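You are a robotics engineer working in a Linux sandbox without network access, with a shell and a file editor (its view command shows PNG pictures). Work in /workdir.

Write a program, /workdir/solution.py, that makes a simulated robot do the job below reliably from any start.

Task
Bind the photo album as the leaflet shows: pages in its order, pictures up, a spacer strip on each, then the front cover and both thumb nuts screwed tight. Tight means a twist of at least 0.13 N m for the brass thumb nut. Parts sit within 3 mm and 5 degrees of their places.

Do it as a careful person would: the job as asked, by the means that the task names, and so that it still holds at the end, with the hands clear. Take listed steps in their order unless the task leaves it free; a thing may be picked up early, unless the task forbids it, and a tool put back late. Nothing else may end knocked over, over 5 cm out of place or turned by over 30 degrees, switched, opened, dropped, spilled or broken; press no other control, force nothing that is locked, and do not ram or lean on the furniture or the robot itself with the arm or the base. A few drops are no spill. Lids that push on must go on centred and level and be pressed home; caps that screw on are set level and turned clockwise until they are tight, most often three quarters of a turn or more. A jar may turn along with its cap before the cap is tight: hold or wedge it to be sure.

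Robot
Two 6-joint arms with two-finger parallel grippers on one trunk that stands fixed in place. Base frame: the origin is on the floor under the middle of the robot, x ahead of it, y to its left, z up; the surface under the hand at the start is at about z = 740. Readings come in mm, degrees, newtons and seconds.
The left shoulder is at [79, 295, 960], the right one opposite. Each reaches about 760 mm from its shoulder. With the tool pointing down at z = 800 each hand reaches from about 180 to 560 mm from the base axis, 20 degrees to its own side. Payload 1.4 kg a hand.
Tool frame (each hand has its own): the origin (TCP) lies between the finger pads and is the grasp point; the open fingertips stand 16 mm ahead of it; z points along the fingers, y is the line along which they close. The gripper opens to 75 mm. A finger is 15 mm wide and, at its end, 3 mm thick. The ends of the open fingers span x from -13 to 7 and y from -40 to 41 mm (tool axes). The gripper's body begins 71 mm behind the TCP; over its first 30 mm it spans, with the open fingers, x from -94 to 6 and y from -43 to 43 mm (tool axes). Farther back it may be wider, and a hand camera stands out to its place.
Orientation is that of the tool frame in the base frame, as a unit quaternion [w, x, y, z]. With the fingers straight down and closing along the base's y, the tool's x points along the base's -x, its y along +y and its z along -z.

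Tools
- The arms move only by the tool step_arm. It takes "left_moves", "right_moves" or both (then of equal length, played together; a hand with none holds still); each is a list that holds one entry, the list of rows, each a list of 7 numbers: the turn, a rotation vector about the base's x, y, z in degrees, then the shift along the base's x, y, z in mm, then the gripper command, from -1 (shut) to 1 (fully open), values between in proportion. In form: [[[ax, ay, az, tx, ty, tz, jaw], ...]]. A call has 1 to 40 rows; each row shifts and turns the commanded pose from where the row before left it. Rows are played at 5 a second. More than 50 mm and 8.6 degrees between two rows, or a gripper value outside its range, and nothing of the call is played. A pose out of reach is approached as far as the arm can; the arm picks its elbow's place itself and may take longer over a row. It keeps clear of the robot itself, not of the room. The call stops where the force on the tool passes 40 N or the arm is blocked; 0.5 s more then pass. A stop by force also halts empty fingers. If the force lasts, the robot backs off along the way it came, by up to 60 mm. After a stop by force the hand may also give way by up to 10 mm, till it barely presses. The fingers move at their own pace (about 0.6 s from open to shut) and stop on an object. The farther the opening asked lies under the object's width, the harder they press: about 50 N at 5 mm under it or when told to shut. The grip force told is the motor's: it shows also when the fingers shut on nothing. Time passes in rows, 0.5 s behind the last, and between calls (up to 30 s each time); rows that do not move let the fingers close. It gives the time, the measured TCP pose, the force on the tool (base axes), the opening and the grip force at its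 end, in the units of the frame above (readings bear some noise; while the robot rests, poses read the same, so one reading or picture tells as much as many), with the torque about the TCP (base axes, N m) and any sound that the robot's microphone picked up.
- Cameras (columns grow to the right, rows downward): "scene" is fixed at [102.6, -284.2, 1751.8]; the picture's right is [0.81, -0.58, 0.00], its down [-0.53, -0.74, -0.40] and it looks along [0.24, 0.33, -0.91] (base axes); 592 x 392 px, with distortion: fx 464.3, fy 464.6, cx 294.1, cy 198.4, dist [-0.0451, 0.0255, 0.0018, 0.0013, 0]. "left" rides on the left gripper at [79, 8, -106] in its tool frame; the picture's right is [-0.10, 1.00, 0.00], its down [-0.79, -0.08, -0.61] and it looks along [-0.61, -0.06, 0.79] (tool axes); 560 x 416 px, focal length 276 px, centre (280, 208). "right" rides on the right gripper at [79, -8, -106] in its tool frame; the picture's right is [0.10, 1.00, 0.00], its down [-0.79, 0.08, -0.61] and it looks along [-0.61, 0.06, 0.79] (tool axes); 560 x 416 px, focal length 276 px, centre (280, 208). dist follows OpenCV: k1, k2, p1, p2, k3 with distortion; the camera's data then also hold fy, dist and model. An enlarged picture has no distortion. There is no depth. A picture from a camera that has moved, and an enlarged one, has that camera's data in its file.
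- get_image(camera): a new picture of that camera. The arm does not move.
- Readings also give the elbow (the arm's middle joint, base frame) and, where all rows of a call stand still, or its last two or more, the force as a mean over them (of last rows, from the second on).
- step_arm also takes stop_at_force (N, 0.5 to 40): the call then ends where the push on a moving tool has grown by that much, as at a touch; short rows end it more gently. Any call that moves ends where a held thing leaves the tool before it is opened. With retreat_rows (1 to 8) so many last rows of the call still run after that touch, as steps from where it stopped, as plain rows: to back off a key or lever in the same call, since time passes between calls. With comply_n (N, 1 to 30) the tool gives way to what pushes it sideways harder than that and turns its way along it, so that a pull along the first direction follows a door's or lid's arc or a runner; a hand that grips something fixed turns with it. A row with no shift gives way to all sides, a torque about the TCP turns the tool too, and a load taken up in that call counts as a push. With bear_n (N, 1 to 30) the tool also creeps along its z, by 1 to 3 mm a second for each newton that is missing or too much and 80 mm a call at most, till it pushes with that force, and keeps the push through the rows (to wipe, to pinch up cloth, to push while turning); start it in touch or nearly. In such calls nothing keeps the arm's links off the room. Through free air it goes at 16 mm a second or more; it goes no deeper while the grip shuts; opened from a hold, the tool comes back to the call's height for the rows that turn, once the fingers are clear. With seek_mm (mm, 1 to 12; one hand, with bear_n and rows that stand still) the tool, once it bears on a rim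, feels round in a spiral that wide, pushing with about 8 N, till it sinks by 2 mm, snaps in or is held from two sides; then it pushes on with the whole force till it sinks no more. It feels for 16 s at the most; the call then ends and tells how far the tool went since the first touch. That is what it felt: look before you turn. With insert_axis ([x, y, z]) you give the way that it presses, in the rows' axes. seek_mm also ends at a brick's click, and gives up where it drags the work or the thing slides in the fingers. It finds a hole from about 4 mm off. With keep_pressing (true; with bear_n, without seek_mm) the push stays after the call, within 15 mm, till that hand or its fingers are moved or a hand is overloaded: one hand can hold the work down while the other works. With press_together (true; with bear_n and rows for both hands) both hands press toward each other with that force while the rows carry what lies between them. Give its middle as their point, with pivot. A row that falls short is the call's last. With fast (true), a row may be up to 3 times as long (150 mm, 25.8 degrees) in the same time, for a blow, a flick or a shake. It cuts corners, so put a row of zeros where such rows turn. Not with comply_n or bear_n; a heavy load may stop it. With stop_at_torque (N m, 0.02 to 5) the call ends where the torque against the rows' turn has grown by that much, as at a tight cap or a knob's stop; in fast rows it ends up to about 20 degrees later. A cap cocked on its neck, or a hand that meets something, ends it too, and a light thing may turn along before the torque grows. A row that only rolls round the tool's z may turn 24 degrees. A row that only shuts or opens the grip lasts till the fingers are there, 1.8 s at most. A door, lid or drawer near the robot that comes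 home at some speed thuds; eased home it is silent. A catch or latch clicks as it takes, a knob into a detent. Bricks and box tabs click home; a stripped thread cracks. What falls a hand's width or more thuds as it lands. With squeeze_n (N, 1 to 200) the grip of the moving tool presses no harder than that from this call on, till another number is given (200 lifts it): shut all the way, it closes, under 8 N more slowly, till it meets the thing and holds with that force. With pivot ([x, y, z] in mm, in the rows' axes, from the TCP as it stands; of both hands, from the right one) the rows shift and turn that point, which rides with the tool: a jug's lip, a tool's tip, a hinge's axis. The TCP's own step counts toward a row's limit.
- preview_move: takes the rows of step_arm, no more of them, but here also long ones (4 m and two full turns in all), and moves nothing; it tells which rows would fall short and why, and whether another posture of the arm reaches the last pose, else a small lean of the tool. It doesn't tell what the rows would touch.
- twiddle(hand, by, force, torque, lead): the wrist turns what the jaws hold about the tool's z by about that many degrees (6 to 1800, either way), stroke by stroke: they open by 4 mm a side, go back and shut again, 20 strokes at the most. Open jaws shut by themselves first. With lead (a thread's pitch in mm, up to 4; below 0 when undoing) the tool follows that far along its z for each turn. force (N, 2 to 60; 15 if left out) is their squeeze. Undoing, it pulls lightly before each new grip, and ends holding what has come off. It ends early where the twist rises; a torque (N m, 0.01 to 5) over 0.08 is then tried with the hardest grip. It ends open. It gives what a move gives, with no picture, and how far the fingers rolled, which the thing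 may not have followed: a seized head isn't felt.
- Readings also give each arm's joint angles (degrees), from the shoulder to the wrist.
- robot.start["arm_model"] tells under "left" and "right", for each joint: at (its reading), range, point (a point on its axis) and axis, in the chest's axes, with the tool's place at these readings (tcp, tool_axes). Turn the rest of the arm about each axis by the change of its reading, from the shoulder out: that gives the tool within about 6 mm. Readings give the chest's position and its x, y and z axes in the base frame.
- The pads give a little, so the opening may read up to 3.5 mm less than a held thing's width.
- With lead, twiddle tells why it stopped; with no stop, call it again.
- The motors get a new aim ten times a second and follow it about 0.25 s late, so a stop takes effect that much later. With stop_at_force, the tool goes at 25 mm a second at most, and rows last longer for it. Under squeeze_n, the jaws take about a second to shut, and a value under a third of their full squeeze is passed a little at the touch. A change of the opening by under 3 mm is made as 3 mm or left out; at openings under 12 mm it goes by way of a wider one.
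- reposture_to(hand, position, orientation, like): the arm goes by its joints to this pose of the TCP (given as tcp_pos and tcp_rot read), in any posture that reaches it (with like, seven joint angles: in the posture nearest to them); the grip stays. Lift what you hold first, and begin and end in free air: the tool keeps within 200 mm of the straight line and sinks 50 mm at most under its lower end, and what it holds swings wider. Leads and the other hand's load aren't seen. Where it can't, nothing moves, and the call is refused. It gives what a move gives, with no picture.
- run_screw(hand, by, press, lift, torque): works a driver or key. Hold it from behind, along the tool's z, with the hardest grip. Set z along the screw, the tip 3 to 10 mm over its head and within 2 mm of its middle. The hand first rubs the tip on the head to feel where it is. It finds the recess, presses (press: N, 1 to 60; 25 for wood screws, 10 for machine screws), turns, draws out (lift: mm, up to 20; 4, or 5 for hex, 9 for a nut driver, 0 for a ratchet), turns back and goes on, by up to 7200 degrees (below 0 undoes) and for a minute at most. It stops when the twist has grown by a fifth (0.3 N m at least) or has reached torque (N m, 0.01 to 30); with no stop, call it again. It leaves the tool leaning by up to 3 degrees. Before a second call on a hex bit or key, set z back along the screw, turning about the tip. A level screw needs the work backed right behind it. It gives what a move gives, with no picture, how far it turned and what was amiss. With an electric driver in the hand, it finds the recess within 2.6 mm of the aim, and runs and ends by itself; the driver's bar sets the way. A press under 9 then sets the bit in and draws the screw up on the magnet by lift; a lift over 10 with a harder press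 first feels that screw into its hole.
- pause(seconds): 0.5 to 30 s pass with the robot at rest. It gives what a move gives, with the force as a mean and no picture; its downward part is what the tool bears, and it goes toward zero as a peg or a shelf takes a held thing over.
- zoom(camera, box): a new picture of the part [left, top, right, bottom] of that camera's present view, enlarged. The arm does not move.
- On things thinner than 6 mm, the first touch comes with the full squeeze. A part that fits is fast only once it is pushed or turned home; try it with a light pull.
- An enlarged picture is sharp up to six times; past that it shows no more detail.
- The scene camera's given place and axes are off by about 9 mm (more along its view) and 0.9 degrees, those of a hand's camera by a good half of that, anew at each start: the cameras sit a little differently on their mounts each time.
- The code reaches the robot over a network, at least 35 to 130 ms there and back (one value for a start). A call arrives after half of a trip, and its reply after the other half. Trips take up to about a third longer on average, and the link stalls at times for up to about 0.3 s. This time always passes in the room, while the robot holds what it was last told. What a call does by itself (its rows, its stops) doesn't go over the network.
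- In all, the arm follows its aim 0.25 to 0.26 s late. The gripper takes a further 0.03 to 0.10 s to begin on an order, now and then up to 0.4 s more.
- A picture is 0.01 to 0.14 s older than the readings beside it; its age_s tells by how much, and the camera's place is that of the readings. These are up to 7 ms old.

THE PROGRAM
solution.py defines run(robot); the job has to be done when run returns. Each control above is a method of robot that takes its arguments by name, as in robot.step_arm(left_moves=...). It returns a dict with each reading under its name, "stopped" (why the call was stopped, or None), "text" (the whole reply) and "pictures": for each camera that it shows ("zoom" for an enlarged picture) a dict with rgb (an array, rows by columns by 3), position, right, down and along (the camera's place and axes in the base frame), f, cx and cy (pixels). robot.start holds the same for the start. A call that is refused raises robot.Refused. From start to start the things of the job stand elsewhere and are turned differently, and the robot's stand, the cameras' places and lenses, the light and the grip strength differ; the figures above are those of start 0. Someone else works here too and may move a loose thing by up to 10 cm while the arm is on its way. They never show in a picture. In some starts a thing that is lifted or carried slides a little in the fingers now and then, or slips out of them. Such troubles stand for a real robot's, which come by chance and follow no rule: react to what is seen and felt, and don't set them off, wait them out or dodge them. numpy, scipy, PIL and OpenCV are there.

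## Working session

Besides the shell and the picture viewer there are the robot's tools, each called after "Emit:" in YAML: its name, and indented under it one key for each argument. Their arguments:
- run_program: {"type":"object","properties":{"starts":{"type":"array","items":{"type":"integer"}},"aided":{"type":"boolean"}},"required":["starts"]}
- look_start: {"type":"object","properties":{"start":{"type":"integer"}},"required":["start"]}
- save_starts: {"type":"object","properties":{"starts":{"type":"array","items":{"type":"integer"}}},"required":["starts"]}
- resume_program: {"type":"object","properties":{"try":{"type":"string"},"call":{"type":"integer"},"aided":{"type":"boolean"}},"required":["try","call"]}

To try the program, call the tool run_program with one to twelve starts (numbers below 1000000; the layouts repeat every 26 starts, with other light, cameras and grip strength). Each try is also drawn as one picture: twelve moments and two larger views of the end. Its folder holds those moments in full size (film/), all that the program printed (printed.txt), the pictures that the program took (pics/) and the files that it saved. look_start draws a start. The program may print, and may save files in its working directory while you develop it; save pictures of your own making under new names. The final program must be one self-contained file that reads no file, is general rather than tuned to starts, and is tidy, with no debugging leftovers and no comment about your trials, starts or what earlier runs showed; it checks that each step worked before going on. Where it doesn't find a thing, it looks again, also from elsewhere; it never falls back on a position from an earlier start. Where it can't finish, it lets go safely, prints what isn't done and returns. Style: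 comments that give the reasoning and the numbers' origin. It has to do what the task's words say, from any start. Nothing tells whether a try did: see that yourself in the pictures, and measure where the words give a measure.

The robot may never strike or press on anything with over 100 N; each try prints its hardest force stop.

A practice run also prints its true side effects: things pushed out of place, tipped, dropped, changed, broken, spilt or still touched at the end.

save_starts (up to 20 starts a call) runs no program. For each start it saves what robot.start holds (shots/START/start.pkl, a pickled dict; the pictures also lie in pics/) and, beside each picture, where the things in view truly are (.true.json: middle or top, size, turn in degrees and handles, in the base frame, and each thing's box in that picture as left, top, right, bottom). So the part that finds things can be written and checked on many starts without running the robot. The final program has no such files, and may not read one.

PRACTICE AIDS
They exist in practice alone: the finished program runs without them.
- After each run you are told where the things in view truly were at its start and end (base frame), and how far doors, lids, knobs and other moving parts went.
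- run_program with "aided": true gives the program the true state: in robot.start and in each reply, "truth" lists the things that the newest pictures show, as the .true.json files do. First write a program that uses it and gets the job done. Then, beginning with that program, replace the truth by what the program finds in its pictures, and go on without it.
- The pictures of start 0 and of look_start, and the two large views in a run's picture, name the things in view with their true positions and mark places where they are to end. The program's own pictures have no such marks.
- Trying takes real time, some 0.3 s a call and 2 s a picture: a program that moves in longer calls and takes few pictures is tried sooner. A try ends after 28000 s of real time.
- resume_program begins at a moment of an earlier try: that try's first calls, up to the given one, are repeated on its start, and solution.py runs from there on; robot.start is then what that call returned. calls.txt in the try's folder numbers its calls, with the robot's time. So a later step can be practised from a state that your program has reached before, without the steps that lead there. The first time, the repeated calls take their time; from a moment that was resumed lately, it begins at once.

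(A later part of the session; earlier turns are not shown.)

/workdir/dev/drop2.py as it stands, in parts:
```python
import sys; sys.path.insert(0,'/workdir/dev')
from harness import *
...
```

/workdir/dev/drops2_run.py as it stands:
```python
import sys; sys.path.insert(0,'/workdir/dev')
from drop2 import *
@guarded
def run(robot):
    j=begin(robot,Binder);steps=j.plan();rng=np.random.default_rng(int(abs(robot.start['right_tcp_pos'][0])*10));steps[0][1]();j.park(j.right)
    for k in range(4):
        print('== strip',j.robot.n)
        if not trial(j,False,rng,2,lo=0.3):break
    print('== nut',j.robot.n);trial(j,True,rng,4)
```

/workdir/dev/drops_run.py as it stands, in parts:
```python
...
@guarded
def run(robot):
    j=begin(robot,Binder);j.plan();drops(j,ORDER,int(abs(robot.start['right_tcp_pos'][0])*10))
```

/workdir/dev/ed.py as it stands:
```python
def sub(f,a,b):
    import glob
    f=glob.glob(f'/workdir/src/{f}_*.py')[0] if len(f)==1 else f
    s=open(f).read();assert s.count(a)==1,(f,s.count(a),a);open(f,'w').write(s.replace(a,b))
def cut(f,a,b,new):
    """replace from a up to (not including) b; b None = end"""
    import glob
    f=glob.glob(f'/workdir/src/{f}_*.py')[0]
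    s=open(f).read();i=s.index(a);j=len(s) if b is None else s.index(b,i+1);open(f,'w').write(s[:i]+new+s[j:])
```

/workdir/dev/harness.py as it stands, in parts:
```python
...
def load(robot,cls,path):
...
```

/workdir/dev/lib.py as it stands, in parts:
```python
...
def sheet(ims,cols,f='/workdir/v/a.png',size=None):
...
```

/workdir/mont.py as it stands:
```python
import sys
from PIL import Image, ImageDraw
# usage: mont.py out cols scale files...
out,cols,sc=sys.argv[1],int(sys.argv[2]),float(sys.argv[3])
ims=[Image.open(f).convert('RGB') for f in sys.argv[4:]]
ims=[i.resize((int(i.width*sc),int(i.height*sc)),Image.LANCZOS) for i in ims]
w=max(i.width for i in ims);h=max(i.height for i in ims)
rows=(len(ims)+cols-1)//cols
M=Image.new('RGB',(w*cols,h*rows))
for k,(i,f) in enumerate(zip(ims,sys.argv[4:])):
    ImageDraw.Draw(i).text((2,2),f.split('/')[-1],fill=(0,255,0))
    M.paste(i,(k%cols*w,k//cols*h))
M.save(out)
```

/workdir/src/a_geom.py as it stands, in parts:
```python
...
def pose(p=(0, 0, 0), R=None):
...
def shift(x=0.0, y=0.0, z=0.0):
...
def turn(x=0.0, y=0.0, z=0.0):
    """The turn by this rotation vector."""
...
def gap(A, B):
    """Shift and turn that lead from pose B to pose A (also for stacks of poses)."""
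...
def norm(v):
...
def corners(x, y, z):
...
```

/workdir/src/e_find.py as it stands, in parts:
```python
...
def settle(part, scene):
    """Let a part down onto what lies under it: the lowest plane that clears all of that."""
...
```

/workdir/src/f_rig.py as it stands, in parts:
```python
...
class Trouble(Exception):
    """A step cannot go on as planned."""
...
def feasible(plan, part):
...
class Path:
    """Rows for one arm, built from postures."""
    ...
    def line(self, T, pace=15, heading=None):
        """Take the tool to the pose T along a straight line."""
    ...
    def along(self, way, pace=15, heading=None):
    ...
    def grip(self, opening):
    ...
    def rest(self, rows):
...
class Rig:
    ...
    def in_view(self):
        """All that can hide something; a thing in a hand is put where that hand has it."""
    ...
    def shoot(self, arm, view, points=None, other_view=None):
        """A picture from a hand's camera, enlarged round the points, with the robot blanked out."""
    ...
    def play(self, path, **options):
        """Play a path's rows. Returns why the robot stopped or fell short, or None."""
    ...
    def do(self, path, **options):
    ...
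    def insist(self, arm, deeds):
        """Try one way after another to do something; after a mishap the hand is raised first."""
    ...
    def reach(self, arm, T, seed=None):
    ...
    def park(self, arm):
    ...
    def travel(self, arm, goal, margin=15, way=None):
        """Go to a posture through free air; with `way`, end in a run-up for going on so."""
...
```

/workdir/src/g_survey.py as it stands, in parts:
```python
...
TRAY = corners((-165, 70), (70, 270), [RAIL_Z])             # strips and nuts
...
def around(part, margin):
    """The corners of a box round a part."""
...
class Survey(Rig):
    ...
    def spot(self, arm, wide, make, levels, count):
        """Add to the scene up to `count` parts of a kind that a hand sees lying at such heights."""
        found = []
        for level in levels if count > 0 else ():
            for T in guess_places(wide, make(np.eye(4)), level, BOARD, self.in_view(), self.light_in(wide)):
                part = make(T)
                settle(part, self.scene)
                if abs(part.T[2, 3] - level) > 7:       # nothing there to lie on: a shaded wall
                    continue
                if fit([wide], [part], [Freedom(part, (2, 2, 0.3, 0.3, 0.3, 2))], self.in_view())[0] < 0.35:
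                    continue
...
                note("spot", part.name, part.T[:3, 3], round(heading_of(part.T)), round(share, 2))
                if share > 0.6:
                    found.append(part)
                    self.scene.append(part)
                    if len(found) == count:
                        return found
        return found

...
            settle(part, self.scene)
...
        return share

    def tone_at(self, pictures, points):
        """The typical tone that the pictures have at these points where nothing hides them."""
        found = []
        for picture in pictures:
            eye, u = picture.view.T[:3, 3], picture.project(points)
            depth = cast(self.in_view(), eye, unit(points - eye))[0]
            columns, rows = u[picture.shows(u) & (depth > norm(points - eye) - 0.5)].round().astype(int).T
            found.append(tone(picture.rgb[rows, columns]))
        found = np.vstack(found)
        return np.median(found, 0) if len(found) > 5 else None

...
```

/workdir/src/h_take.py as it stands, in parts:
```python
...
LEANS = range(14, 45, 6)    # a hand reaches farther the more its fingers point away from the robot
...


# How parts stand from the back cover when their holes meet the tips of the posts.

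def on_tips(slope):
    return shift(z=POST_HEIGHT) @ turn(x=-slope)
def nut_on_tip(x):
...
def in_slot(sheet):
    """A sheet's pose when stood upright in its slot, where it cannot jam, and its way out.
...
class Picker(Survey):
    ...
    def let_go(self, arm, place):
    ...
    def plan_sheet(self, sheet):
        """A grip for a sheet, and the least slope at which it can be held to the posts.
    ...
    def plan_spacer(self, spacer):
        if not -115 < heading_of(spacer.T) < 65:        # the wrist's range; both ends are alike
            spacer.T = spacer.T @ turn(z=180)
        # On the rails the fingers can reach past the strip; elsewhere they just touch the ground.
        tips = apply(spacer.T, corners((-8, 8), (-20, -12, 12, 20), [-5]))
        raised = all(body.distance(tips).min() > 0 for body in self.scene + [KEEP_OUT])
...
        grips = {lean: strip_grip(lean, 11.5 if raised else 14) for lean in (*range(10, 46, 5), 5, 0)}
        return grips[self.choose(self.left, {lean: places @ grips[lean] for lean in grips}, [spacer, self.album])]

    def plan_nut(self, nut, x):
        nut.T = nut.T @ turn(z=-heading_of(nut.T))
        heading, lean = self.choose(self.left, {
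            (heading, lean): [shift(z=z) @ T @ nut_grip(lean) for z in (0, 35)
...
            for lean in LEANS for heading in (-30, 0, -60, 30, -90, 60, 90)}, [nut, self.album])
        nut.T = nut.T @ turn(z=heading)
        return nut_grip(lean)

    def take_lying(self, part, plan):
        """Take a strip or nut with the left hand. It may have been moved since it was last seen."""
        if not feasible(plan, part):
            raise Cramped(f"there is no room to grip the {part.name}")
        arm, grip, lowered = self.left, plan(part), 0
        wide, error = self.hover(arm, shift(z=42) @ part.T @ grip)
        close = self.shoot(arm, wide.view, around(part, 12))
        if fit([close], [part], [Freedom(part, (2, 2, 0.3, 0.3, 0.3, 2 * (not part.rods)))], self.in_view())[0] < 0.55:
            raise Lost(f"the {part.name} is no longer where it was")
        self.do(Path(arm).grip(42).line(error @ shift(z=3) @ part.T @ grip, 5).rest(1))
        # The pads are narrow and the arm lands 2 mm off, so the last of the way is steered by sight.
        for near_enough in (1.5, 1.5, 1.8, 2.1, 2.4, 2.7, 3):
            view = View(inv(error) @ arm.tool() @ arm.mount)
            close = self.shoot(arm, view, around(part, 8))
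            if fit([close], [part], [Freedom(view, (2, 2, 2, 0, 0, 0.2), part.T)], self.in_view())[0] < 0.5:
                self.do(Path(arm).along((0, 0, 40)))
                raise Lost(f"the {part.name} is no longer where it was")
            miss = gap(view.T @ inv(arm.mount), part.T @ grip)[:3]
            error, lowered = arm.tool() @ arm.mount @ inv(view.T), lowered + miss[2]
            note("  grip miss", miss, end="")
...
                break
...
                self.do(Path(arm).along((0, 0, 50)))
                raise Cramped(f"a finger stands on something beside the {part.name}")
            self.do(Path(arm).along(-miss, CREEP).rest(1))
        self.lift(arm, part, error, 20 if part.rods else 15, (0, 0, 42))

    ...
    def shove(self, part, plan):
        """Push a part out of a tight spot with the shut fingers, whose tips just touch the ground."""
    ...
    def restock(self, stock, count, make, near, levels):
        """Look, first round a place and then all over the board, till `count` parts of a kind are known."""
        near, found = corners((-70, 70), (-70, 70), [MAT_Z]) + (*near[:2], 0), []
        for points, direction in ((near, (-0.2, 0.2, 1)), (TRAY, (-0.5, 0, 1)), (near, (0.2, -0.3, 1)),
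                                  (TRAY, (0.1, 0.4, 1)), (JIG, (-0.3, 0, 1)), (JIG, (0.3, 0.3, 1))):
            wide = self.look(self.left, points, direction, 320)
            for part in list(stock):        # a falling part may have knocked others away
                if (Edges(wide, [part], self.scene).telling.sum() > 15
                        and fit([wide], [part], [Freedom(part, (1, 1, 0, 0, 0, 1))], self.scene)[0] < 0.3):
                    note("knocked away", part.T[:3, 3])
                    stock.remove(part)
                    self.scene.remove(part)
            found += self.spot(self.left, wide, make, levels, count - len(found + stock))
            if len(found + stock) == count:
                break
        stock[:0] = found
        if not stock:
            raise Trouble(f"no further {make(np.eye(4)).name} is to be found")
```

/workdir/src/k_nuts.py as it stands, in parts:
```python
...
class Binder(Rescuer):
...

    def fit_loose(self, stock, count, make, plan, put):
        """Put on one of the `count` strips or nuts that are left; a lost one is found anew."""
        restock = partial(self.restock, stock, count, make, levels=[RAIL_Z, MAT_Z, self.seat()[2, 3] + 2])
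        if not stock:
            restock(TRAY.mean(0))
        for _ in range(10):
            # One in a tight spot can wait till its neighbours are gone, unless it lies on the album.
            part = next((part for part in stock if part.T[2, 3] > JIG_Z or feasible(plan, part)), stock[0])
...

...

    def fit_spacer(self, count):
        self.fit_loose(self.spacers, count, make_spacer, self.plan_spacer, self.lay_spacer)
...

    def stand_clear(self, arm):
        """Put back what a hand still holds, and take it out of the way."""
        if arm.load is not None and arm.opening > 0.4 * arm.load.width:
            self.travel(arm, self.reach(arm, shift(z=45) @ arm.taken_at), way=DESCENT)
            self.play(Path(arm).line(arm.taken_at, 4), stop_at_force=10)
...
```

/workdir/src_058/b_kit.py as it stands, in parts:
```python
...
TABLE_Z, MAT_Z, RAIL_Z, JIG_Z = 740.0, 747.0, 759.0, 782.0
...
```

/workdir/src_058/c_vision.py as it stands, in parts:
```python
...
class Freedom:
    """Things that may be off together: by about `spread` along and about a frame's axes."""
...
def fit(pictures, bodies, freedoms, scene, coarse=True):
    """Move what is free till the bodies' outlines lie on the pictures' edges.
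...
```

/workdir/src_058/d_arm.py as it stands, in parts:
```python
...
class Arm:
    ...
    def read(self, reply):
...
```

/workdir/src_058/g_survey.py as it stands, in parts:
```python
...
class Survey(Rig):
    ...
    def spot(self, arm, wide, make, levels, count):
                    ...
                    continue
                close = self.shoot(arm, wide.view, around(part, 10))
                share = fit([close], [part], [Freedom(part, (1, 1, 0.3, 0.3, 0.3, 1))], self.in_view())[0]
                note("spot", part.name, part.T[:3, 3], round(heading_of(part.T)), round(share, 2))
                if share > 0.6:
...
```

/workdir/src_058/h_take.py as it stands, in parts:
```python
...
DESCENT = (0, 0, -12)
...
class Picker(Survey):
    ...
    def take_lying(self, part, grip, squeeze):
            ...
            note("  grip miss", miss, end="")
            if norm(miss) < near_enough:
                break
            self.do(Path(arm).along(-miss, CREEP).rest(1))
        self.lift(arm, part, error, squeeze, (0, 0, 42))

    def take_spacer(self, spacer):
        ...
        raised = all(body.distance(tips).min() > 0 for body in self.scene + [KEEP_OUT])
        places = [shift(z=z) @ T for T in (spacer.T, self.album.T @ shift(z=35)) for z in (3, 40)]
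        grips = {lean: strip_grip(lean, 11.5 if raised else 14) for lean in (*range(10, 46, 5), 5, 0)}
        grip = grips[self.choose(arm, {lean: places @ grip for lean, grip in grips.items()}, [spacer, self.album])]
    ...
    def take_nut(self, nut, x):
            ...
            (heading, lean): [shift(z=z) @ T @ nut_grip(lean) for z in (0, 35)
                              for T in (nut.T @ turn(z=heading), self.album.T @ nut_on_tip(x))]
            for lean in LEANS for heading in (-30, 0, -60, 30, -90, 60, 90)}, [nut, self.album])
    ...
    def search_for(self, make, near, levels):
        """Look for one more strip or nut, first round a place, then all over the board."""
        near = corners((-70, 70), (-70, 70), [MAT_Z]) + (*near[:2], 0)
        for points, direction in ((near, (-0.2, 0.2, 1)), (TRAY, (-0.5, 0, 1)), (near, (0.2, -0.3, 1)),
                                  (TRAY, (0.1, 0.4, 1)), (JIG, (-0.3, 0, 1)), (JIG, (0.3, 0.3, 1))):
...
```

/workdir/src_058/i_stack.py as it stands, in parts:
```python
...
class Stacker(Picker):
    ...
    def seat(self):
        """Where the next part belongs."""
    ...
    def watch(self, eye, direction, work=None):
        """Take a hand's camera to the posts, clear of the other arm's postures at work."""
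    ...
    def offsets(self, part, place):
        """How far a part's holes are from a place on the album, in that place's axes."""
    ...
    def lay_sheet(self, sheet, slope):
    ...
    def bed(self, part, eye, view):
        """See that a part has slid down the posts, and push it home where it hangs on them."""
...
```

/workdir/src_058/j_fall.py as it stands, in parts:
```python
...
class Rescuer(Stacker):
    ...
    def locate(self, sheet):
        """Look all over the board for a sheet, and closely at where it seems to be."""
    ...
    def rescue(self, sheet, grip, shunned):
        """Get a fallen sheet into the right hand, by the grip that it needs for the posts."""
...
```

View /workdir/v/a.png

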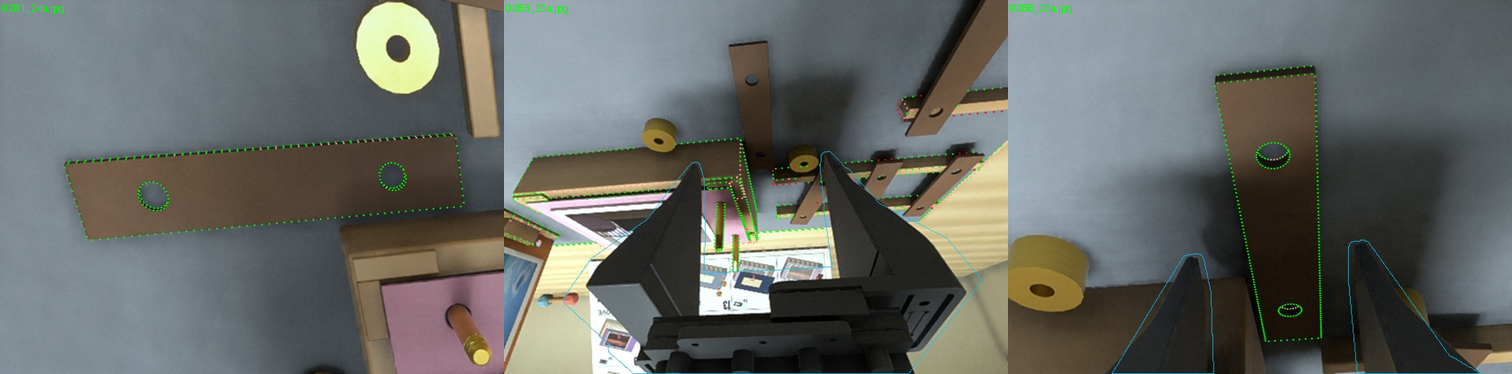

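```bash
cd /workdir; cat > /tmp/e.py <<'EOF'
import sys; sys.path.insert(0,'/workdir/dev')
from ed import *
sub('h','''            if norm(miss) < near_enough:
                break
            if lowered > 15:        # far more than the 3 mm left and the arm's error
''','''            # A free hand is there within 10 mm; leaning fingertips may meet the ground 3 mm early.
            if norm(miss) < (near_enough if lowered < 11 else 4.5):
                break
            if lowered > 18:
''')
sub('h','''        places = [shift(z=z) @ T for T in (spacer.T, self.album.T @ shift(z=35)) for z in (3, 40)]
''','''        places = [shift(z=z) @ T for T in (*spacer.T @ LANDINGS, self.album.T @ shift(z=35)) for z in (3, 40)]
''')
sub('h','''for T in (nut.T @ turn(z=heading), self.album.T @ nut_on_tip(x))]''','''for T in (*nut.T @ turn(z=heading) @ LANDINGS, self.album.T @ nut_on_tip(x))]''')
sub('h','''

# How parts stand from''','''
LANDINGS = np.array([shift(), shift(7, -4), shift(7, 4)])       # spare room for the fingers' sloping backs


# How parts stand from'''[1:].join(['','']))
s=open('/workdir/src/h_take.py').read().replace("robot\n\nLANDINGS","robot\nLANDINGS");open('/workdir/src/h_take.py','w').write(s)
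sub('g','''                close = self.shoot(arm, wide.view, around(part, 10))
                share = fit([close], [part], [Freedom(part, (1, 1, 0.3, 0.3, 0.3, 1))], self.in_view())[0]
''','''                share = self.ground(part, self.shoot(arm, wide.view, around(part, 10)))
''')
sub('g','''    def tone_at(''','''    def ground(self, part, picture):
        """Fit a part at those heights along the line of sight where something bears it. Returns the best share."""
        seen, best = part.T, (0, part.T)
        sight = (seen - picture.view.T)[:3, 3]
        for rise in (0, -6, 6, -12, 12):
            part.T = moved = pose(sight * rise / sight[2]) @ seen
            settle(part, self.scene)
            if best[0] < 0.85 and abs(part.T - moved)[2, 3] < 5:
                share = fit([picture], [part], [Freedom(part, (1, 1, 0.3, 0.3, 0.3, 1))], self.in_view())[0]
                best = max(best, (share, part.T), key=lambda each: each[0])
        share, part.T = best
        return share

    def tone_at(''')
EOF
python /tmp/e.py; sed -n 1,14p src/h_take.py
```

```text
# ---------------------------------------------------------------- picking up

DESCENT = (0, 0, -12)
NUT_HEADING = -30   # of the hand that sets a nut on: the other one then sees between its fingers
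LEANS = range(14, 45, 6)    # a hand reaches farther the more its fingers point away from the robot
LANDINGS = np.array([shift(), shift(7, -4), shift(7, 4)])       # spare room for the fingers' sloping backs


# How parts stand from the back cover when their holes meet the tips of the posts.

def on_tips(slope):
    return shift(z=POST_HEIGHT) @ turn(x=-slope)
```

```bash
cd /workdir; cat > /tmp/e.py <<'EOF'
import sys; sys.path.insert(0,'/workdir/dev')
from ed import *
cut('g','    def ground(','    def tone_at(','''    def ground(self, part, picture):
        """Fit a lying part to a picture and return the share found.

        If that is poor, other heights along the line of sight are tried where something bears it.
        """
        def refit():
            return fit([picture], [part], [Freedom(part, (1, 1, 0.3, 0.3, 0.3, 1))], self.in_view())[0], part.T

        share, seen = refit()
        fits, sight = [(share, seen)], (seen - picture.view.T)[:3, 3]
        for rise in (0, -6, 6, -12, 12) if share < 0.85 else ():
            part.T = moved = pose(sight * rise / sight[2]) @ seen
            settle(part, self.scene)
            if abs(part.T - moved)[2, 3] < 5:
                fits.append(refit())
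        share, part.T = max(fits, key=lambda each: each[0])
        return share

''')
EOF
python /tmp/e.py; cd dev; (python dry.py 0 15 8 > /tmp/a.txt 2>&1 &  python dry.py 2 21 19 > /tmp/b.txt 2>&1; wait); cat /tmp/a.txt /tmp/b.txt | cut -c1-200; python dry3.py 2 | cut -c1-200; cd ..; cp dev/drops2_run.py solution.py
```

```text
  park r 3  strokes 14 65 -120  park r 2  strokes 14 60 -120  park r 1  strokes 14 65 -120  park l 0  park r 0
 0 [435.  45.   0.] 599 28.3
  park r 3  strokes 14 65 -115  park r 2  strokes 14 65 -115  park r 1  strokes 14 65 -115  park l 0  park r 0
 15 [485.  95.   0.] 577 25.6
  park r 3  strokes 38 20 -80  park r 2  strokes 26 35 -100  park r 1  strokes 38 20 -80  park l 0  park r 0
 8 [535. -55.   0.] 601 24.6
  park r 3  strokes 32 45 -85  park r 2  strokes 14 65 -120  park r 1  strokes 32 45 -85  park l 0  park r 0
 2 [535.  45.   0.] 590 27.2
  park r 3  strokes 26 55 -85  park r 2  strokes 14 65 -115  park r 1  strokes 26 55 -85  park l 0  park r 0
 21 [535.  95.   0.] 587 25.8
  park r 3  strokes 14 70 -110  park r 2  strokes 14 70 -115  park r 1  strokes 14 70 -110  park l 0  park r 0
 19 [485. 145.   0.] 580 21.2
  spacer strip [  4.  94. 747.] 0 shoved [(11, [100.0, 0.0])] 1.4
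  spacer strip [ 30.  95. 747.] 0 shoved [(8, [70.0, 0.0])] 1.2
  spacer strip [-15. 172. 759.] -3 shoved [(12, [110.0, -5.0]), (4, [-30.0, 1.0]), (4, [1.0, 30.0]), (4, [-1.0, -30.0])] 3.4
2 {('spacer strip', 'shoved'): 3, ('spacer strip', 'ok'): 24, ('thumb nut', 'ok'): 10}
```

Emit:
run_program:
  starts: [0,7]
  aided: true

```text
start 0: the program ran to its end; ended at 1122 s after 508 calls; force stops 0; side effects: none; picture: runs/061_start0/film.png
truly, at the start (base frame, mm): pink album page middle [480.0, -216.0, 826.0], turned 90.0 degrees; brown spacer strip middle [455.0, 300.0, 760.0], turned -90.0 degrees; yellow album page middle [330.0, -146.0, 826.0], turned 90.0 degrees; brown spacer strip middle [455.0, 240.0, 760.0], turned -90.0 degrees; green album page middle [480.0, -286.0, 826.0], turned 90.0 degrees; brown spacer strip middle [455.0, 180.0, 760.0], turned -90.0 degrees; orange album page middle [480.0, -146.0, 826.0], turned 90.0 degrees; brown spacer strip middle [320.0, 305.0, 760.0], turned -90.0 degrees; purple album page middle [330.0, -216.0, 826.0], turned 90.0 degrees; brown spacer strip middle [320.0, 250.0, 760.0], turned -90.0 degrees; album front cover middle [330.0, -290.0, 826.0], turned -51.0 degrees; brass thumb nut middle [304.0, 193.0, 752.0], turned 75.0 degrees; brass thumb nut middle [293.0, 138.0, 752.0], turned -109.0 degrees; album back cover middle [435.0, 45.0, 802.0], turned -90.0 degrees; bookbinding project board middle [405.0, 0.0, 762.0], turned -90.0 degrees; keepsake box middle [415.0, -735.0, 755.0], turned -90.0 degrees
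truly, at the end (base frame, mm): pink album page middle [435.0, 44.0, 787.0], turned -90.0 degrees; brown spacer strip middle [531.0, 146.0, 756.0], turned -94.0 degrees; yellow album page middle [330.0, -146.0, 826.0], turned 90.0 degrees; brown spacer strip middle [537.0, 135.0, 755.0], turned -94.0 degrees; green album page middle [480.0, -286.0, 826.0], turned 90.0 degrees; brown spacer strip middle [435.0, 108.0, 791.0], turned -90.0 degrees; orange album page middle [480.0, -146.0, 826.0], turned 90.0 degrees; brown spacer strip middle [447.0, 140.0, 748.0], turned 90.0 degrees; purple album page middle [330.0, -216.0, 826.0], turned 90.0 degrees; brown spacer strip middle [435.0, 108.0, 788.0], turned -90.0 degrees; album front cover middle [330.0, -290.0, 826.0], turned -28.0 degrees; brass thumb nut middle [304.0, 193.0, 752.0], turned 75.0 degrees; brass thumb nut middle [342.0, 61.0, 752.0], turned -110.0 degrees; folded red t-shirt middle [450.0, -737.0, 775.0], turned -89.0 degrees; keepsake box middle [415.0, -735.0, 755.0], turned -90.0 degrees; folded green t-shirt middle [458.0, -736.0, 754.0], turned -91.0 degrees
FAILED ValueError('list.remove(x): x not in list')

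start 7: the program ran to its end; ended at 826 s after 401 calls; force stops 0; side effects: none; picture: runs/061_start7/film.png
truly, at the start (base frame, mm): pink album page middle [580.0, -265.0, 826.0], turned 90.0 degrees; brown spacer strip middle [555.0, 250.0, 760.0], turned -90.0 degrees; yellow album page middle [430.0, -196.0, 826.0], turned 90.0 degrees; brown spacer strip middle [555.0, 190.0, 760.0], turned -90.0 degrees; green album page middle [580.0, -335.0, 826.0], turned 90.0 degrees; brown spacer strip middle [555.0, 130.0, 760.0], turned -90.0 degrees; orange album page middle [580.0, -195.0, 826.0], turned 90.0 degrees; brown spacer strip middle [420.0, 255.0, 760.0], turned -90.0 degrees; purple album page middle [430.0, -266.0, 826.0], turned 90.0 degrees; brown spacer strip middle [420.0, 200.0, 760.0], turned -90.0 degrees; album front cover middle [430.0, -340.0, 826.0], turned -50.0 degrees; brass thumb nut middle [406.0, 115.0, 752.0], turned -75.0 degrees; brass thumb nut middle [405.0, 75.0, 752.0], turned 90.0 degrees
truly, at the end (base frame, mm): pink album page middle [535.0, -5.0, 787.0], turned -90.0 degrees; brown spacer strip middle [555.0, 250.0, 760.0], turned -90.0 degrees; yellow album page middle [430.0, -196.0, 826.0], turned 90.0 degrees; brown spacer strip middle [555.0, 190.0, 760.0], turned -90.0 degrees; green album page middle [580.0, -336.0, 826.0], turned 90.0 degrees; brown spacer strip middle [555.0, 130.0, 760.0], turned -90.0 degrees; orange album page middle [580.0, -196.0, 826.0], turned 90.0 degrees; brown spacer strip middle [521.0, 158.0, 760.0], turned -88.0 degrees; purple album page middle [430.0, -266.0, 826.0], turned 90.0 degrees; brown spacer strip middle [461.0, 156.0, 748.0], turned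 -86.0 degrees; album front cover middle [430.0, -340.0, 826.0], turned -18.0 degrees; brass thumb nut middle [514.0, 47.0, 794.0], turned -60.0 degrees; brass thumb nut middle [514.0, 90.0, 757.0], turned 0.0 degrees
```

```bash
cd /workdir; cp sol_047.py solution.py; for d in $(ls -d runs/061*); do echo $d; grep -E "^(==|DROP|SNAP|RESULT|Trying|Looking again, as [^d]|knocked|Trace|.*Error)|grip miss|^spot.* 0\.[6-9][0-9]?$" $d/log.txt | sed -n '/== strip/,$p' | sed 's/  grip miss//g; s/spacer strip/s/' | cut -c1-170; done
```

```text
runs/061_start0
== strip 71
 [-3.1  -0.24  4.61] [ 1.08 -0.17  0.79]opening s 19.5
RESULT held 19.5
DROP s 0.46 [-36.62 180.84 840.87]
SNAP e84 84
spot s [-42.31 180.32 759.38] -1 0.79
 [ 0.24 -0.43  3.47] [-0.1  -0.32  0.19]opening s 19.5
RESULT held 19.5
DROP s 0.86 [ -4.48  85.51 858.63]
SNAP e106 106
spot s [ -1.17  93.1  750.09] -1 0.84
 [-0.01  0.73  4.75] [-0.58  0.53  0.1 ]opening s 19.5
RESULT held 19.5
RESULT done
== strip 151
 [-0.1  -1.29  3.5 ] [-3.12 -1.   -0.23] [ 3.49 -0.48  1.37] [-0.18 -0.23 -2.31] [-0.71  0.33 -1.65]opening s 19.5
RESULT held 19.5
DROP s 0.43 [ 20.76 164.84 835.2 ]
SNAP e170 170
spot s [ 23.23 177.49 760.75] 0 0.95
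 [-1.23  0.45  2.5 ] [ 0.57 -0.11  2.55] [ 0.71 -0.11  2.16] [ 0.83 -0.12  1.95] [ 0.81 -0.16  2.  ]opening s 19.2
RESULT held 19.2
DROP s 0.77 [  3.43  97.6  862.15]
SNAP e193 193
knocked away [ -1.88  93.93 750.59]
spot s [  2.    98.15 753.23] 0 0.71
 [-0.98 -0.89  2.58] [-0.62 -0.37 -0.87]opening s 19.5
RESULT held 19.5
RESULT done
== strip 247
 [ 0.33 -0.37  2.97] [-0.2  -0.39 -0.5 ]opening s 19.5
RESULT held 19.8
DROP s 0.95 [ -3.95  61.98 854.09]
SNAP e260 260
Looking again, as there is no room to grip the s.
spot s [ 84.22  93.16 752.53] 176 0.65
Looking again, as there is no room to grip the s.
spot s [ 10.34  94.5  752.12] 0 0.62
Looking again, as there is no room to grip the s.
spot s [ 11.96  94.9  746.88] 0 0.73
spot s [100.33  90.97 751.35] -3 0.6
Looking again, as the s is no longer where it was.
Looking again, as there is no room to grip the s.
RESULT FAIL no further s is to be found ['restock']
== nut 428
 [ 0.44 -0.18  3.28] [-0.48  0.38 -1.23]opening thumb nut 20.8
RESULT held 20.8
DROP thumb nut 0.49 [-78.02  45.59 880.78]
SNAP e441 441
spot thumb nut [-75.52  36.85 747.53] 0 0.85
 [-0.29 -1.1   3.07] [-0.83 -0.89  0.19]opening thumb nut 20.5
RESULT held 20.5
DROP thumb nut 0.23 [-62.91  39.91 832.94]
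SNAP e458 458
spot thumb nut [-79.17  37.37 747.34] 0 0.73
 [ 1.05 -0.62  3.87] [ 0.46 -0.13  0.51]opening thumb nut 20.8
RESULT held 20.8
DROP thumb nut 0.33 [-84.35  22.47 840.17]
SNAP e475 475
spot thumb nut [-83.7   17.59 747.59] 0 0.85
 [ 0.09 -0.18  2.67] [-0.33  0.17  0.07]opening thumb nut 20.8
RESULT held 20.8
DROP thumb nut 0.02 [-102.73   21.94  814.77]
SNAP e492 492
spot thumb nut [-90.12  16.19 747.23] 0 0.63
 [-0.04 -2.34  3.39] [ 1.33 -0.4   0.7 ] [ 0.16  0.67 -0.58]opening thumb nut 20.8
RESULT held 0.0
Traceback (most recent call last):
ValueError: list.remove(x): x not in list
runs/061_start7
== strip 79
 [ 0.24 -2.23  5.82] [-0.58  0.07  0.09]opening s 19.9
RESULT held 19.9
DROP s 0.33 [-51.69 201.46 833.27]
SNAP e92 92
spot s [-52.9  208.02 761.99] 0 0.77
 [-0.48 -0.13  3.13] [-1.13 -0.08  0.13]opening s 19.9
RESULT held 19.9
DROP s 0.55 [-14.64 163.46 859.93]
SNAP e109 109
knocked away [-116.52  205.53  758.87]
spot s [-73.31 163.33 746.97] 4 0.67
spot s [-13.63 162.4  758.89] 3 0.88
 [0.3  0.26 4.87] [0.1  0.21 4.55] [0.01 0.21 4.64] [0.22 0.15 4.33]opening s 19.5
RESULT held 19.5
== nut 188
 [0.3  1.25 3.35] [-1.21  0.85 -0.89] [ 0.29 -0.35 -0.06]opening thumb nut 20.7
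RESULT held 20.7
DROP thumb nut 0.93 [ 17.27  59.32 864.94]
SNAP e204 204
spot thumb nut [ 17.96  56.54 787.43] 0 0.6
Looking again, as the thumb nut is no longer where it was.
spot thumb nut [ 17.85  56.91 787.41] 0 0.63
Looking again, as the thumb nut is no longer where it was.
spot thumb nut [ 17.67  56.28 787.35] 0 0.68
Looking again, as the thumb nut is no longer where it was.
spot thumb nut [ 18.62  55.9  787.9 ] 0 0.66
 [ 3.01 -1.34  7.43] [-0.68 -1.65  2.02] [-0.12 -1.47  1.67]opening thumb nut 20.7
RESULT held 20.7
DROP thumb nut 0.4 [-13.78  56.31 850.57]
SNAP e252 252
spot thumb nut [-11.59  59.15 787.88] 0 0.89
 [-0.44  0.31 33.98]Looking again, as a finger stands on something beside the thumb nut.
spot thumb nut [-10.75  56.78 787.66] 0 0.88
 [ 1.3   0.5  34.56]Looking again, as a finger stands on something beside the thumb nut.
spot thumb nut [-10.94  57.91 787.89] 0 0.86
 [ 2.58 -0.23 34.59]Looking again, as a finger stands on something beside the thumb nut.
 [-0.53  0.16  2.83] [-0.57 -0.62  0.72]opening thumb nut 20.7
RESULT held 20.7
DROP thumb nut 0.96 [ 23.3   65.02 863.92]
SNAP e340 340
spot thumb nut [ -4.89  49.98 789.33] 0 0.7
spot thumb nut [-220.72 -420.93  739.94] 0 0.61
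 [ 0.06 -3.03  1.97] [ 0.22 -3.06  1.79] [ 0.22 -2.82  1.89] [-0.19 -2.43  2.02] [-0.52 -2.12  2.17] [-0.39 -2.1   2.18]opening thumb nut 21.1
RESULT held 21.1
DROP thumb nut 0.68 [-30.77  57.76 868.7 ]
SNAP e389 389
spot thumb nut [-20.85  51.37 788.97] 0 0.93
RESULT FAIL the thumb nut gets lost again and again []
```

```bash
cd /workdir; d=runs/061_start7; sed -n '/SNAP e109/,/== nut/p' $d/log.txt | tail -14 | cut -c1-330; ls $d/o | awk -F_ '$1>122 && $1<140' | tr '\n' ' '
```

```text
spot spacer strip [  9.97 163.69 758.9 ] 3 0.31
spot spacer strip [-73.31 163.33 746.97] 4 0.67
spot spacer strip [-13.63 162.4  758.89] 3 0.88
  grip miss [0.3  0.26 4.87]  grip miss [0.1  0.21 4.55]  grip miss [0.01 0.21 4.64]  grip miss [0.22 0.15 4.33]opening spacer strip 19.5
RESULT held 19.5
watch [ -0.22  64.3  785.  ] 0.04 [ -20. -237.  200.]
     seen [0.3  0.75 0.68 0.83] 2     seen [0.29 0.89 0.75 0.87] 5     seen [0.12 0.6  0.64 0.66] 7Trying again, as the spacer strip is not to be seen well in the hand.
watch [ -0.06  64.38 785.  ] 0.32 [ -57. -158.  269.]
     seen [0.3  0.75 0.94 0.92] 2     seen [0.53 0.73 0.86 0.8 ] 5     seen [0.46 0.72 0.77 0.81] 7Trying again, as the spacer strip is not to be seen well in the hand.
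watch [ -0.14  64.27 785.  ] 0.23 [ -28. -158.  275.]
     seen [0.25 0.83 0.94 0.91] 2     seen [0.27 0.82 0.91 0.93] 5     seen [0.27 0.82 0.9  0.89] 7Trying again, as the spacer strip is not to be seen well in the hand.
watch [ -0.16  64.49 785.  ] 0.29 [ -45. -242.  205.]
     seen [0.24 0.84 0.97 0.94] 2     seen [0.4  0.5  0.67 0.58] 5     seen [0.2  0.64 0.54 0.53] 7RESULT FAIL the spacer strip is not to be seen well in the hand ['put', 'lay_spacer', 'thread', 'insist', 'steer', 'see']
== nut 188
0123_122a.jpg 0124_123a.jpg 0126_124a.jpg 0128_125a.jpg 0130_126a.jpg 0132_127a.jpg 0137_128a.jpg 0138_129a.jpg 0138_129b.jpg 
```

```bash
cd /workdir; d=runs/061_start7; F=$(ls $d/o/* | awk -F/ '{split($4,a,"_"); if (a[1]>138 && a[1]<160) print}'); echo $F | sed "s#$d/o/##g"; python mont.py v/a.png 3 0.6 $d/o/0132_127a.jpg $(echo $F | cut -d' ' -f1,2,4,5,7)
```

```text
0141_130a.jpg 0141_131a.jpg 0141_131b.jpg 0143_132a.jpg 0143_133a.jpg 0143_133b.jpg 0145_134a.jpg 0145_135a.jpg 0145_135b.jpg 0149_136a.jpg 0150_137a.jpg 0150_137b.jpg 0153_138a.jpg 0153_139a.jpg 0153_139b.jpg 0155_140a.jpg 0155_141a.jpg 0155_141b.jpg 0157_142a.jpg 0157_143a.jpg 0157_143b.jpg
```

View /workdir/v/a.png

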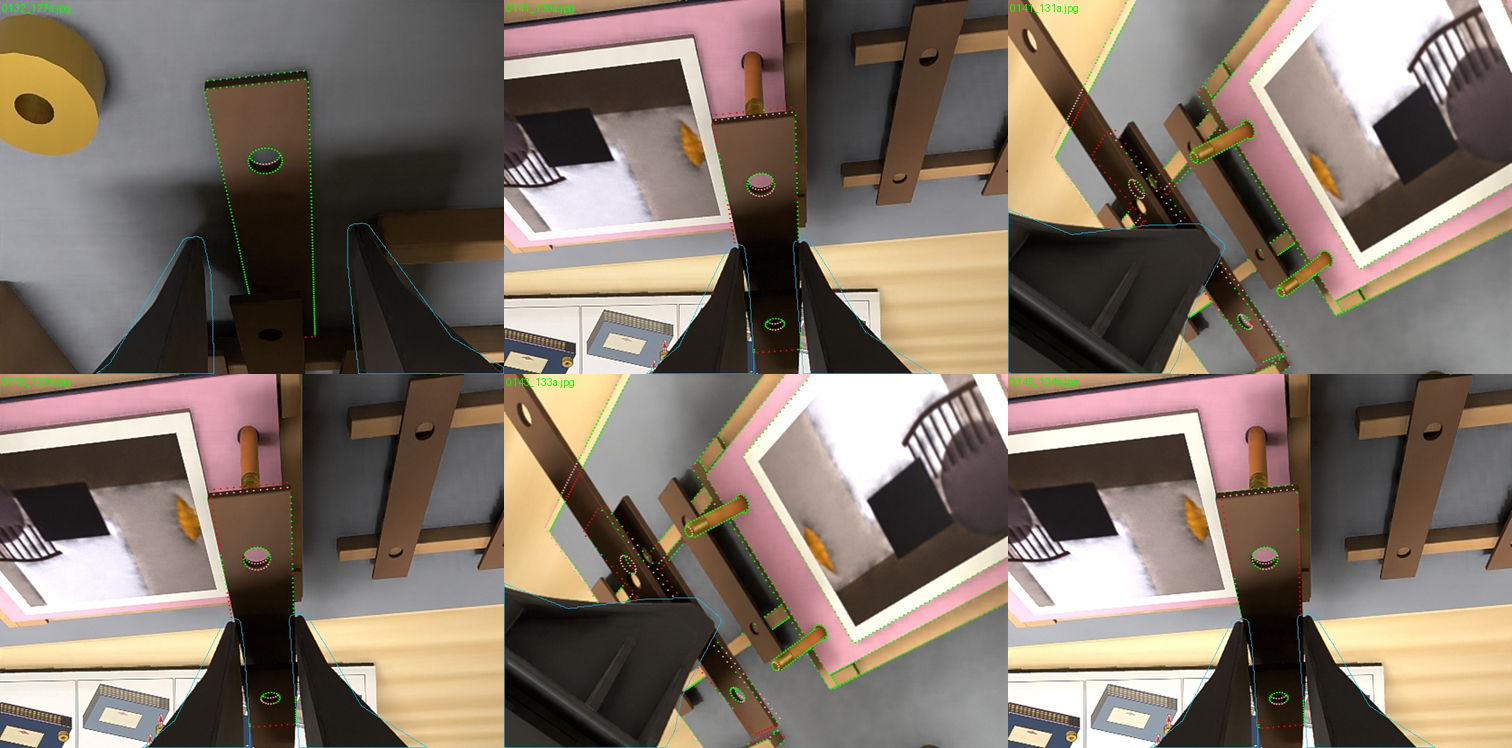

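```bash
cd /workdir; cat > /tmp/e.py <<'EOF'
import sys; sys.path.insert(0,'/workdir/dev')
from ed import *
sub('h','for lean in grips}, [spacer, self.album])]','for lean in grips}, [spacer])]')
sub('h','60, 90)}, [nut, self.album])','60, 90)}, [nut])')
sub('h','''        near, found = corners((-70, 70), (-70, 70), [MAT_Z]) + (*near[:2], 0), []
''','''        near = corners((-70, 70), (-70, 70), [MAT_Z]) + (*near[:2], 0)
''')
sub('h','''            found += self.spot(self.left, wide, make, levels, count - len(found + stock))
            if len(found + stock) == count:
                break
        stock[:0] = found
''','''            stock += self.spot(self.left, wide, make, levels, count - len(stock))
            if len(stock) == count:
                break
        stock.sort(key=lambda part: -part.T[2, 3])      # they may lie on one another
''')
cut('k','    def fit_loose(','    def fit_spacer(','''    def put_back(self, arm):
        """Set what a hand still holds down where it was taken."""
        if arm.load is not None and arm.opening > 0.4 * arm.load.width:
            self.play(Path(arm).along((0, 0, 25), 5))       # it may be on the tips of the posts
            self.travel(arm, self.reach(arm, shift(z=45) @ arm.taken_at), way=DESCENT)
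            self.play(Path(arm).line(arm.taken_at, 4), stop_at_force=10)
            self.let_go(arm, arm.load.T)
            self.do(Path(arm).grip(min(75, arm.opening + 25)).rest(2).along((0, 0, 50)))
        arm.load = None

    def start_over(self, part, why):
        """Get ready to find a part anew that is lost or lies badly in a hand; other troubles are final."""
        if not isinstance(why, Lost) and part not in (self.left.load, self.right.load):
            raise why
        print(f"Looking again, as {why}.")
        for arm in self.arms:
            self.put_back(arm)
        self.scene = [body for body in self.scene if body is not part]

    def fit_loose(self, stock, count, make, plan, put):
        """Put on one of the `count` strips or nuts that are left; a lost one is found anew."""
        restock = partial(self.restock, stock, count, make, levels=[RAIL_Z, MAT_Z, self.seat()[2, 3] + 2])
        if not stock:
            restock(TRAY.mean(0))
        for _ in range(10):
            # One in a tight spot can wait till its neighbours are gone, unless it lies on the album.
            part = next((part for part in stock if part.T[2, 3] > JIG_Z or feasible(plan, part)), stock[0])
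            stock.remove(part)
            try:
                self.insist(self.left, [partial(self.take_lying, part, plan)] * 3)
                return put(part)
            except Trouble as why:
                self.start_over(part, why)
                if isinstance(why, Cramped):
                    with suppress(Trouble):     # a new look may show another way
                        self.shove(part, plan)
                restock(part.T[:3, 3])
        raise Trouble(f"the {part.name} gets lost again and again")

    def fit_sheet(self, sheet):
        """Take a sheet and put it on; one that has slipped is found anew, wherever it fell."""
        (grip, slope), shunned = self.plan_sheet(sheet), []
        note("slope", slope)
        for _ in range(8):
            try:
                if norm(self.offsets(sheet, np.eye(4))[:, :2]).max() < 3 and sheet.T[2, 2] > 0.9:   # on the posts
                    return self.bed(sheet, self.left, self.watch(self.left, (0, 0.9, 1)))
                if norm(gap(sheet.T, in_slot(sheet)[0])) < 9:       # upright in a rack
                    self.insist(self.right, [partial(self.take_sheet, sheet, grip)] * 3)
                else:
                    self.rescue(sheet, grip, shunned)
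                return self.lay_sheet(sheet, slope)
            except Trouble as why:
                self.start_over(sheet, why)
                self.locate(sheet)
        raise Trouble(f"the {sheet.name} gets lost again and again")

''')
cut('k','    def stand_clear(','\n\ndef run(','''    def stand_clear(self, arm):
        self.put_back(arm)
        self.park(arm)
''')
EOF
python /tmp/e.py; cat dev/drop.py dev/drops_run.py dev/full.py; grep -n -B3 -A12 "^def run" dev/full.py >/dev/null; cat runs/047_start143/printed.txt | cut -c1-200; for s in 83 153 140; do cat runs/04[0-7]_start$s/printed.txt | cut -c1-160; done
```

```text
import sys; sys.path.insert(0,'/workdir/dev')
from harness import *
import traceback
ORDER=('pink','yellow','green','orange','purple','navy')
def drop(j,sheet,slope,rng):
    """practice only: open the fingers somewhere on the way"""
    arm=j.right;j.park(j.left)
    goal=j.reach(arm,j.album.T@on_tips(slope)@shift(z=34)@inv(arm.load_in_hand))
    path=Path(arm);Q=[arm.aim]
    for q in j.with_room(arm,lambda:j.route(arm,goal,15)):Q+=list(np.linspace(Q[-1],q,int(norm((q-Q[-1])*LEVERS)/12)+2)[1:])
    frac=rng.uniform(0,1)**2.5*0.9+0.02
    n=max(1,int(frac*len(Q)))
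    for q in Q[n%3 or 3:n+1:3]:path.to(q,45)
    path.jaw=14.;path.to(Q[min(n+1,len(Q)-1)],45).rest(4)
    arm.load=None;j.play(path);print('DROP',sheet.name,round(frac,2),arm.tool()[:3,3])
def tr(j,sheet):
    T=[t for t in j.robot.get_image(camera='scene').get('truth',[]) if (sheet.colour+' album' if sheet.colour!='navy' else 'front cover') in t['name']]
    return [T[0].get(k) for k in('centre','yaw','tilt')] if T else None
def drops(j,colours,seed,dropped=False):
    rng=np.random.default_rng(seed);todo=set(colours[dropped:])
    def lay(s,sheet,slope):
        if sheet.colour in todo:
            todo.remove(sheet.colour);drop(j,sheet,slope,rng);print('truth',tr(j,sheet));snap(j,'d'+sheet.colour,rack=S['rack']);raise Lost('dropped')
        return Stacker.lay_sheet(s,sheet,slope)
    def take(s,sheet,grip):
        if S.pop('dropped',0):raise Lost('dropped')
        return Picker.take_sheet(s,sheet,grip)
    def pass_on(s,*a):
        j.robot.get_image(camera='scene');snap(j,f'p{j.robot.n}');return Rescuer.pass_on(s,*a)
    Binder.lay_sheet=lay;Binder.take_sheet=take;Binder.pass_on=pass_on;S['dropped']=dropped
    for c in colours:
        s=j.sheets[c];S['rack']=s.T;print('==',c,j.robot.n)
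        try:
            j.fit_sheet(s);j.fit_spacer() if c!='navy' else 0;print('RESULT ok',c,tr(j,s))
        except Trouble as e:
            print('RESULT FAIL',c,e,[f.name for f in traceback.extract_tb(e.__traceback__)][2:],tr(j,s))
            for a in j.arms:j.stand_clear(a)
            return
def again(robot,run,c,more=False):
    j,x=load(robot,Binder,f'{run}/d{c}');j.sheets[c].T=x['rack'];k=ORDER.index(c)
    drops(j,ORDER[k:None if more else k+1],k,True)
import sys; sys.path.insert(0,'/workdir/dev')
from drop import *
@guarded
def run(robot):
    j=begin(robot,Binder);j.plan();drops(j,ORDER,int(abs(robot.start['right_tcp_pos'][0])*10))
import sys; sys.path.insert(0,'/workdir/dev')
from harness import *
@guarded
def run(robot): full(robot)
Looking again, as the yellow page has left the fingers.
Trying again, as the yellow page is not to be seen in its rack.
Trying again, as the yellow page is not to be seen in its rack.
Looking again, as the yellow page is not between the fingers.
Trying again, as the yellow page is not to be seen in its rack.
Looking again, as the yellow page is not between the fingers.
Stopped, as the yellow page gets lost again and again. Not done: the yellow page, its spacer strip, the green page, its spacer strip, the orange page, its spacer strip, the purple page, its spacer str
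FAILED Lost('the orange page has left the fingers')
FAILED Exception('end')
FAILED Exception('end')
FAILED Exception('end')
Looking again, as the yellow page has left the fingers.
A thumb nut is down on the cover and takes a twist of 0.34 N m.
Looking again, as the thumb nut is no longer where it was.
A thumb nut is down on the cover and takes a twist of 0.26 N m.
A thumb nut is down on the cover and takes a twist of 0.23 N m.
The album is bound.
Looking again, as the spacer strip has left the fingers.
A thumb nut is down on the cover and takes a twist of 0.27 N m.
A thumb nut is down on the cover and takes a twist of 0.27 N m.
A thumb nut is down on the cover and takes a twist of 0.28 N m.
The album is bound.
```

```bash
cd /workdir; grep -c "def start_over" src/k_nuts.py; cd dev; python dry.py 0 | tail -1; cd ..; cp dev/full.py solution.py
```

```text
1
 0 [435.  45.   0.] 599 27.6
```

Emit:
run_program:
  starts: [143,83]
  aided: true

```text
start 143: the program ran to its end; ended at 1645 s after 669 calls; force stops 0; side effects: none; picture: runs/062_start143/film.png
truly, at the start (base frame, mm): pink album page middle [530.0, -266.0, 826.0], turned 90.0 degrees; brown spacer strip middle [505.0, 250.0, 760.0], turned -90.0 degrees; yellow album page middle [380.0, -196.0, 826.0], turned 90.0 degrees; brown spacer strip middle [505.0, 190.0, 760.0], turned -90.0 degrees; green album page middle [530.0, -336.0, 826.0], turned 90.0 degrees; brown spacer strip middle [505.0, 130.0, 760.0], turned -90.0 degrees; orange album page middle [530.0, -196.0, 826.0], turned 90.0 degrees; brown spacer strip middle [370.0, 255.0, 760.0], turned -90.0 degrees; purple album page middle [380.0, -266.0, 826.0], turned 90.0 degrees; brown spacer strip middle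 [370.0, 200.0, 760.0], turned -90.0 degrees; album front cover middle [380.0, -340.0, 826.0], turned -50.0 degrees; brass thumb nut middle [355.0, 135.0, 752.0], turned 90.0 degrees; brass thumb nut middle [355.0, 75.0, 752.0], turned 90.0 degrees
truly, at the end (base frame, mm): pink album page middle [485.0, -5.0, 787.0], turned -91.0 degrees; brown spacer strip middle [485.0, 60.0, 798.0], turned -91.0 degrees; yellow album page middle [484.0, -4.0, 792.0], turned -91.0 degrees; brown spacer strip middle [486.0, 59.0, 807.0], turned -91.0 degrees; green album page middle [484.0, -4.0, 797.0], turned -91.0 degrees; brown spacer strip middle [486.0, 59.0, 802.0], turned -91.0 degrees; orange album page middle [485.0, -5.0, 801.0], turned -91.0 degrees; brown spacer strip middle [485.0, 59.0, 788.0], turned -91.0 degrees; purple album page middle [485.0, -5.0, 806.0], turned -91.0 degrees; brown spacer strip middle [485.0, 60.0, 793.0], turned -91.0 degrees; album front cover middle [485.0, -5.0, 810.0], turned -91.0 degrees; brass thumb nut middle [519.0, 59.0, 817.0], turned 8.0 degrees; brass thumb nut middle [453.0, 59.0, 817.0], turned 7.0 degrees

start 83: the program ran to its end; ended at 1639 s after 636 calls; force stops 0; side effects: none; picture: runs/062_start83/film.png
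truly, at the start (base frame, mm): pink album page middle [580.0, -266.0, 826.0], turned 90.0 degrees; brown spacer strip middle [555.0, 250.0, 760.0], turned -90.0 degrees; yellow album page middle [430.0, -196.0, 826.0], turned 90.0 degrees; brown spacer strip middle [555.0, 190.0, 760.0], turned -90.0 degrees; green album page middle [580.0, -336.0, 826.0], turned 90.0 degrees; brown spacer strip middle [555.0, 130.0, 760.0], turned -90.0 degrees; orange album page middle [580.0, -196.0, 826.0], turned 90.0 degrees; brown spacer strip middle [420.0, 255.0, 760.0], turned -90.0 degrees; purple album page middle [430.0, -266.0, 826.0], turned 90.0 degrees; brown spacer strip middle [420.0, 200.0, 760.0], turned -90.0 degrees; album front cover middle [430.0, -340.0, 826.0], turned -50.0 degrees; brass thumb nut middle [405.0, 135.0, 752.0], turned 90.0 degrees; brass thumb nut middle [405.0, 75.0, 752.0], turned 90.0 degrees
truly, at the end (base frame, mm): pink album page middle [534.0, -5.0, 787.0], turned -91.0 degrees; brown spacer strip middle [535.0, 59.0, 802.0], turned -90.0 degrees; yellow album page middle [536.0, -4.0, 792.0], turned -90.0 degrees; brown spacer strip middle [536.0, 59.0, 807.0], turned -90.0 degrees; green album page middle [535.0, -4.0, 797.0], turned -91.0 degrees; brown spacer strip middle [535.0, 59.0, 798.0], turned -90.0 degrees; orange album page middle [534.0, -5.0, 801.0], turned -91.0 degrees; brown spacer strip middle [535.0, 59.0, 788.0], turned -91.0 degrees; purple album page middle [536.0, -5.0, 806.0], turned -90.0 degrees; brown spacer strip middle [535.0, 60.0, 793.0], turned -90.0 degrees; album front cover middle [535.0, -5.0, 810.0], turned -90.0 degrees; brass thumb nut middle [569.0, 59.0, 817.0], turned 18.0 degrees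; brass thumb nut middle [503.0, 60.0, 817.0], turned 25.0 degrees
```

```bash
cd /workdir; cp sol_047.py solution.py; for d in $(ls -d runs/062*); do echo $d; grep -oE "^(== [0-9]+|search.*|pinch.*|raised.*|meeting [a-z]*|  orient.*|  taken.*|  in hand.*|DONE|knocked.*|Trace.*|.*Error.*)|Trying.*|Looking.*|A thumb.*" $d/log.txt | cut -c1-130 | tr '\n' '|'; echo; done
```

```text
runs/062_start143
== 0|== 1|== 2|== 3|== 4|== 5|== 6|== 7|== 8|== 9|== 10|== 11|Trying again, as the left arm stopped: stopped in row 7 (left hand): the held thing left the tool; the commanded pose is now the m|Looking again, as the thumb nut has left the fingers.|A thumb nut is down on the cover and takes a twist of 0.24 N m.|== 12|A thumb nut is down on the cover and takes a twist of 0.25 N m.|== 13|A thumb nut is down on the cover and takes a twist of 0.32 N m.|DONE|
runs/062_start83
== 0|== 1|== 2|== 3|== 4|== 5|== 6|== 7|== 8|== 9|== 10|== 11|A thumb nut is down on the cover and takes a twist of 0.27 N m.|== 12|A thumb nut is down on the cover and takes a twist of 0.26 N m.|== 13|A thumb nut is down on the cover and takes a twist of 0.30 N m.|DONE|
```

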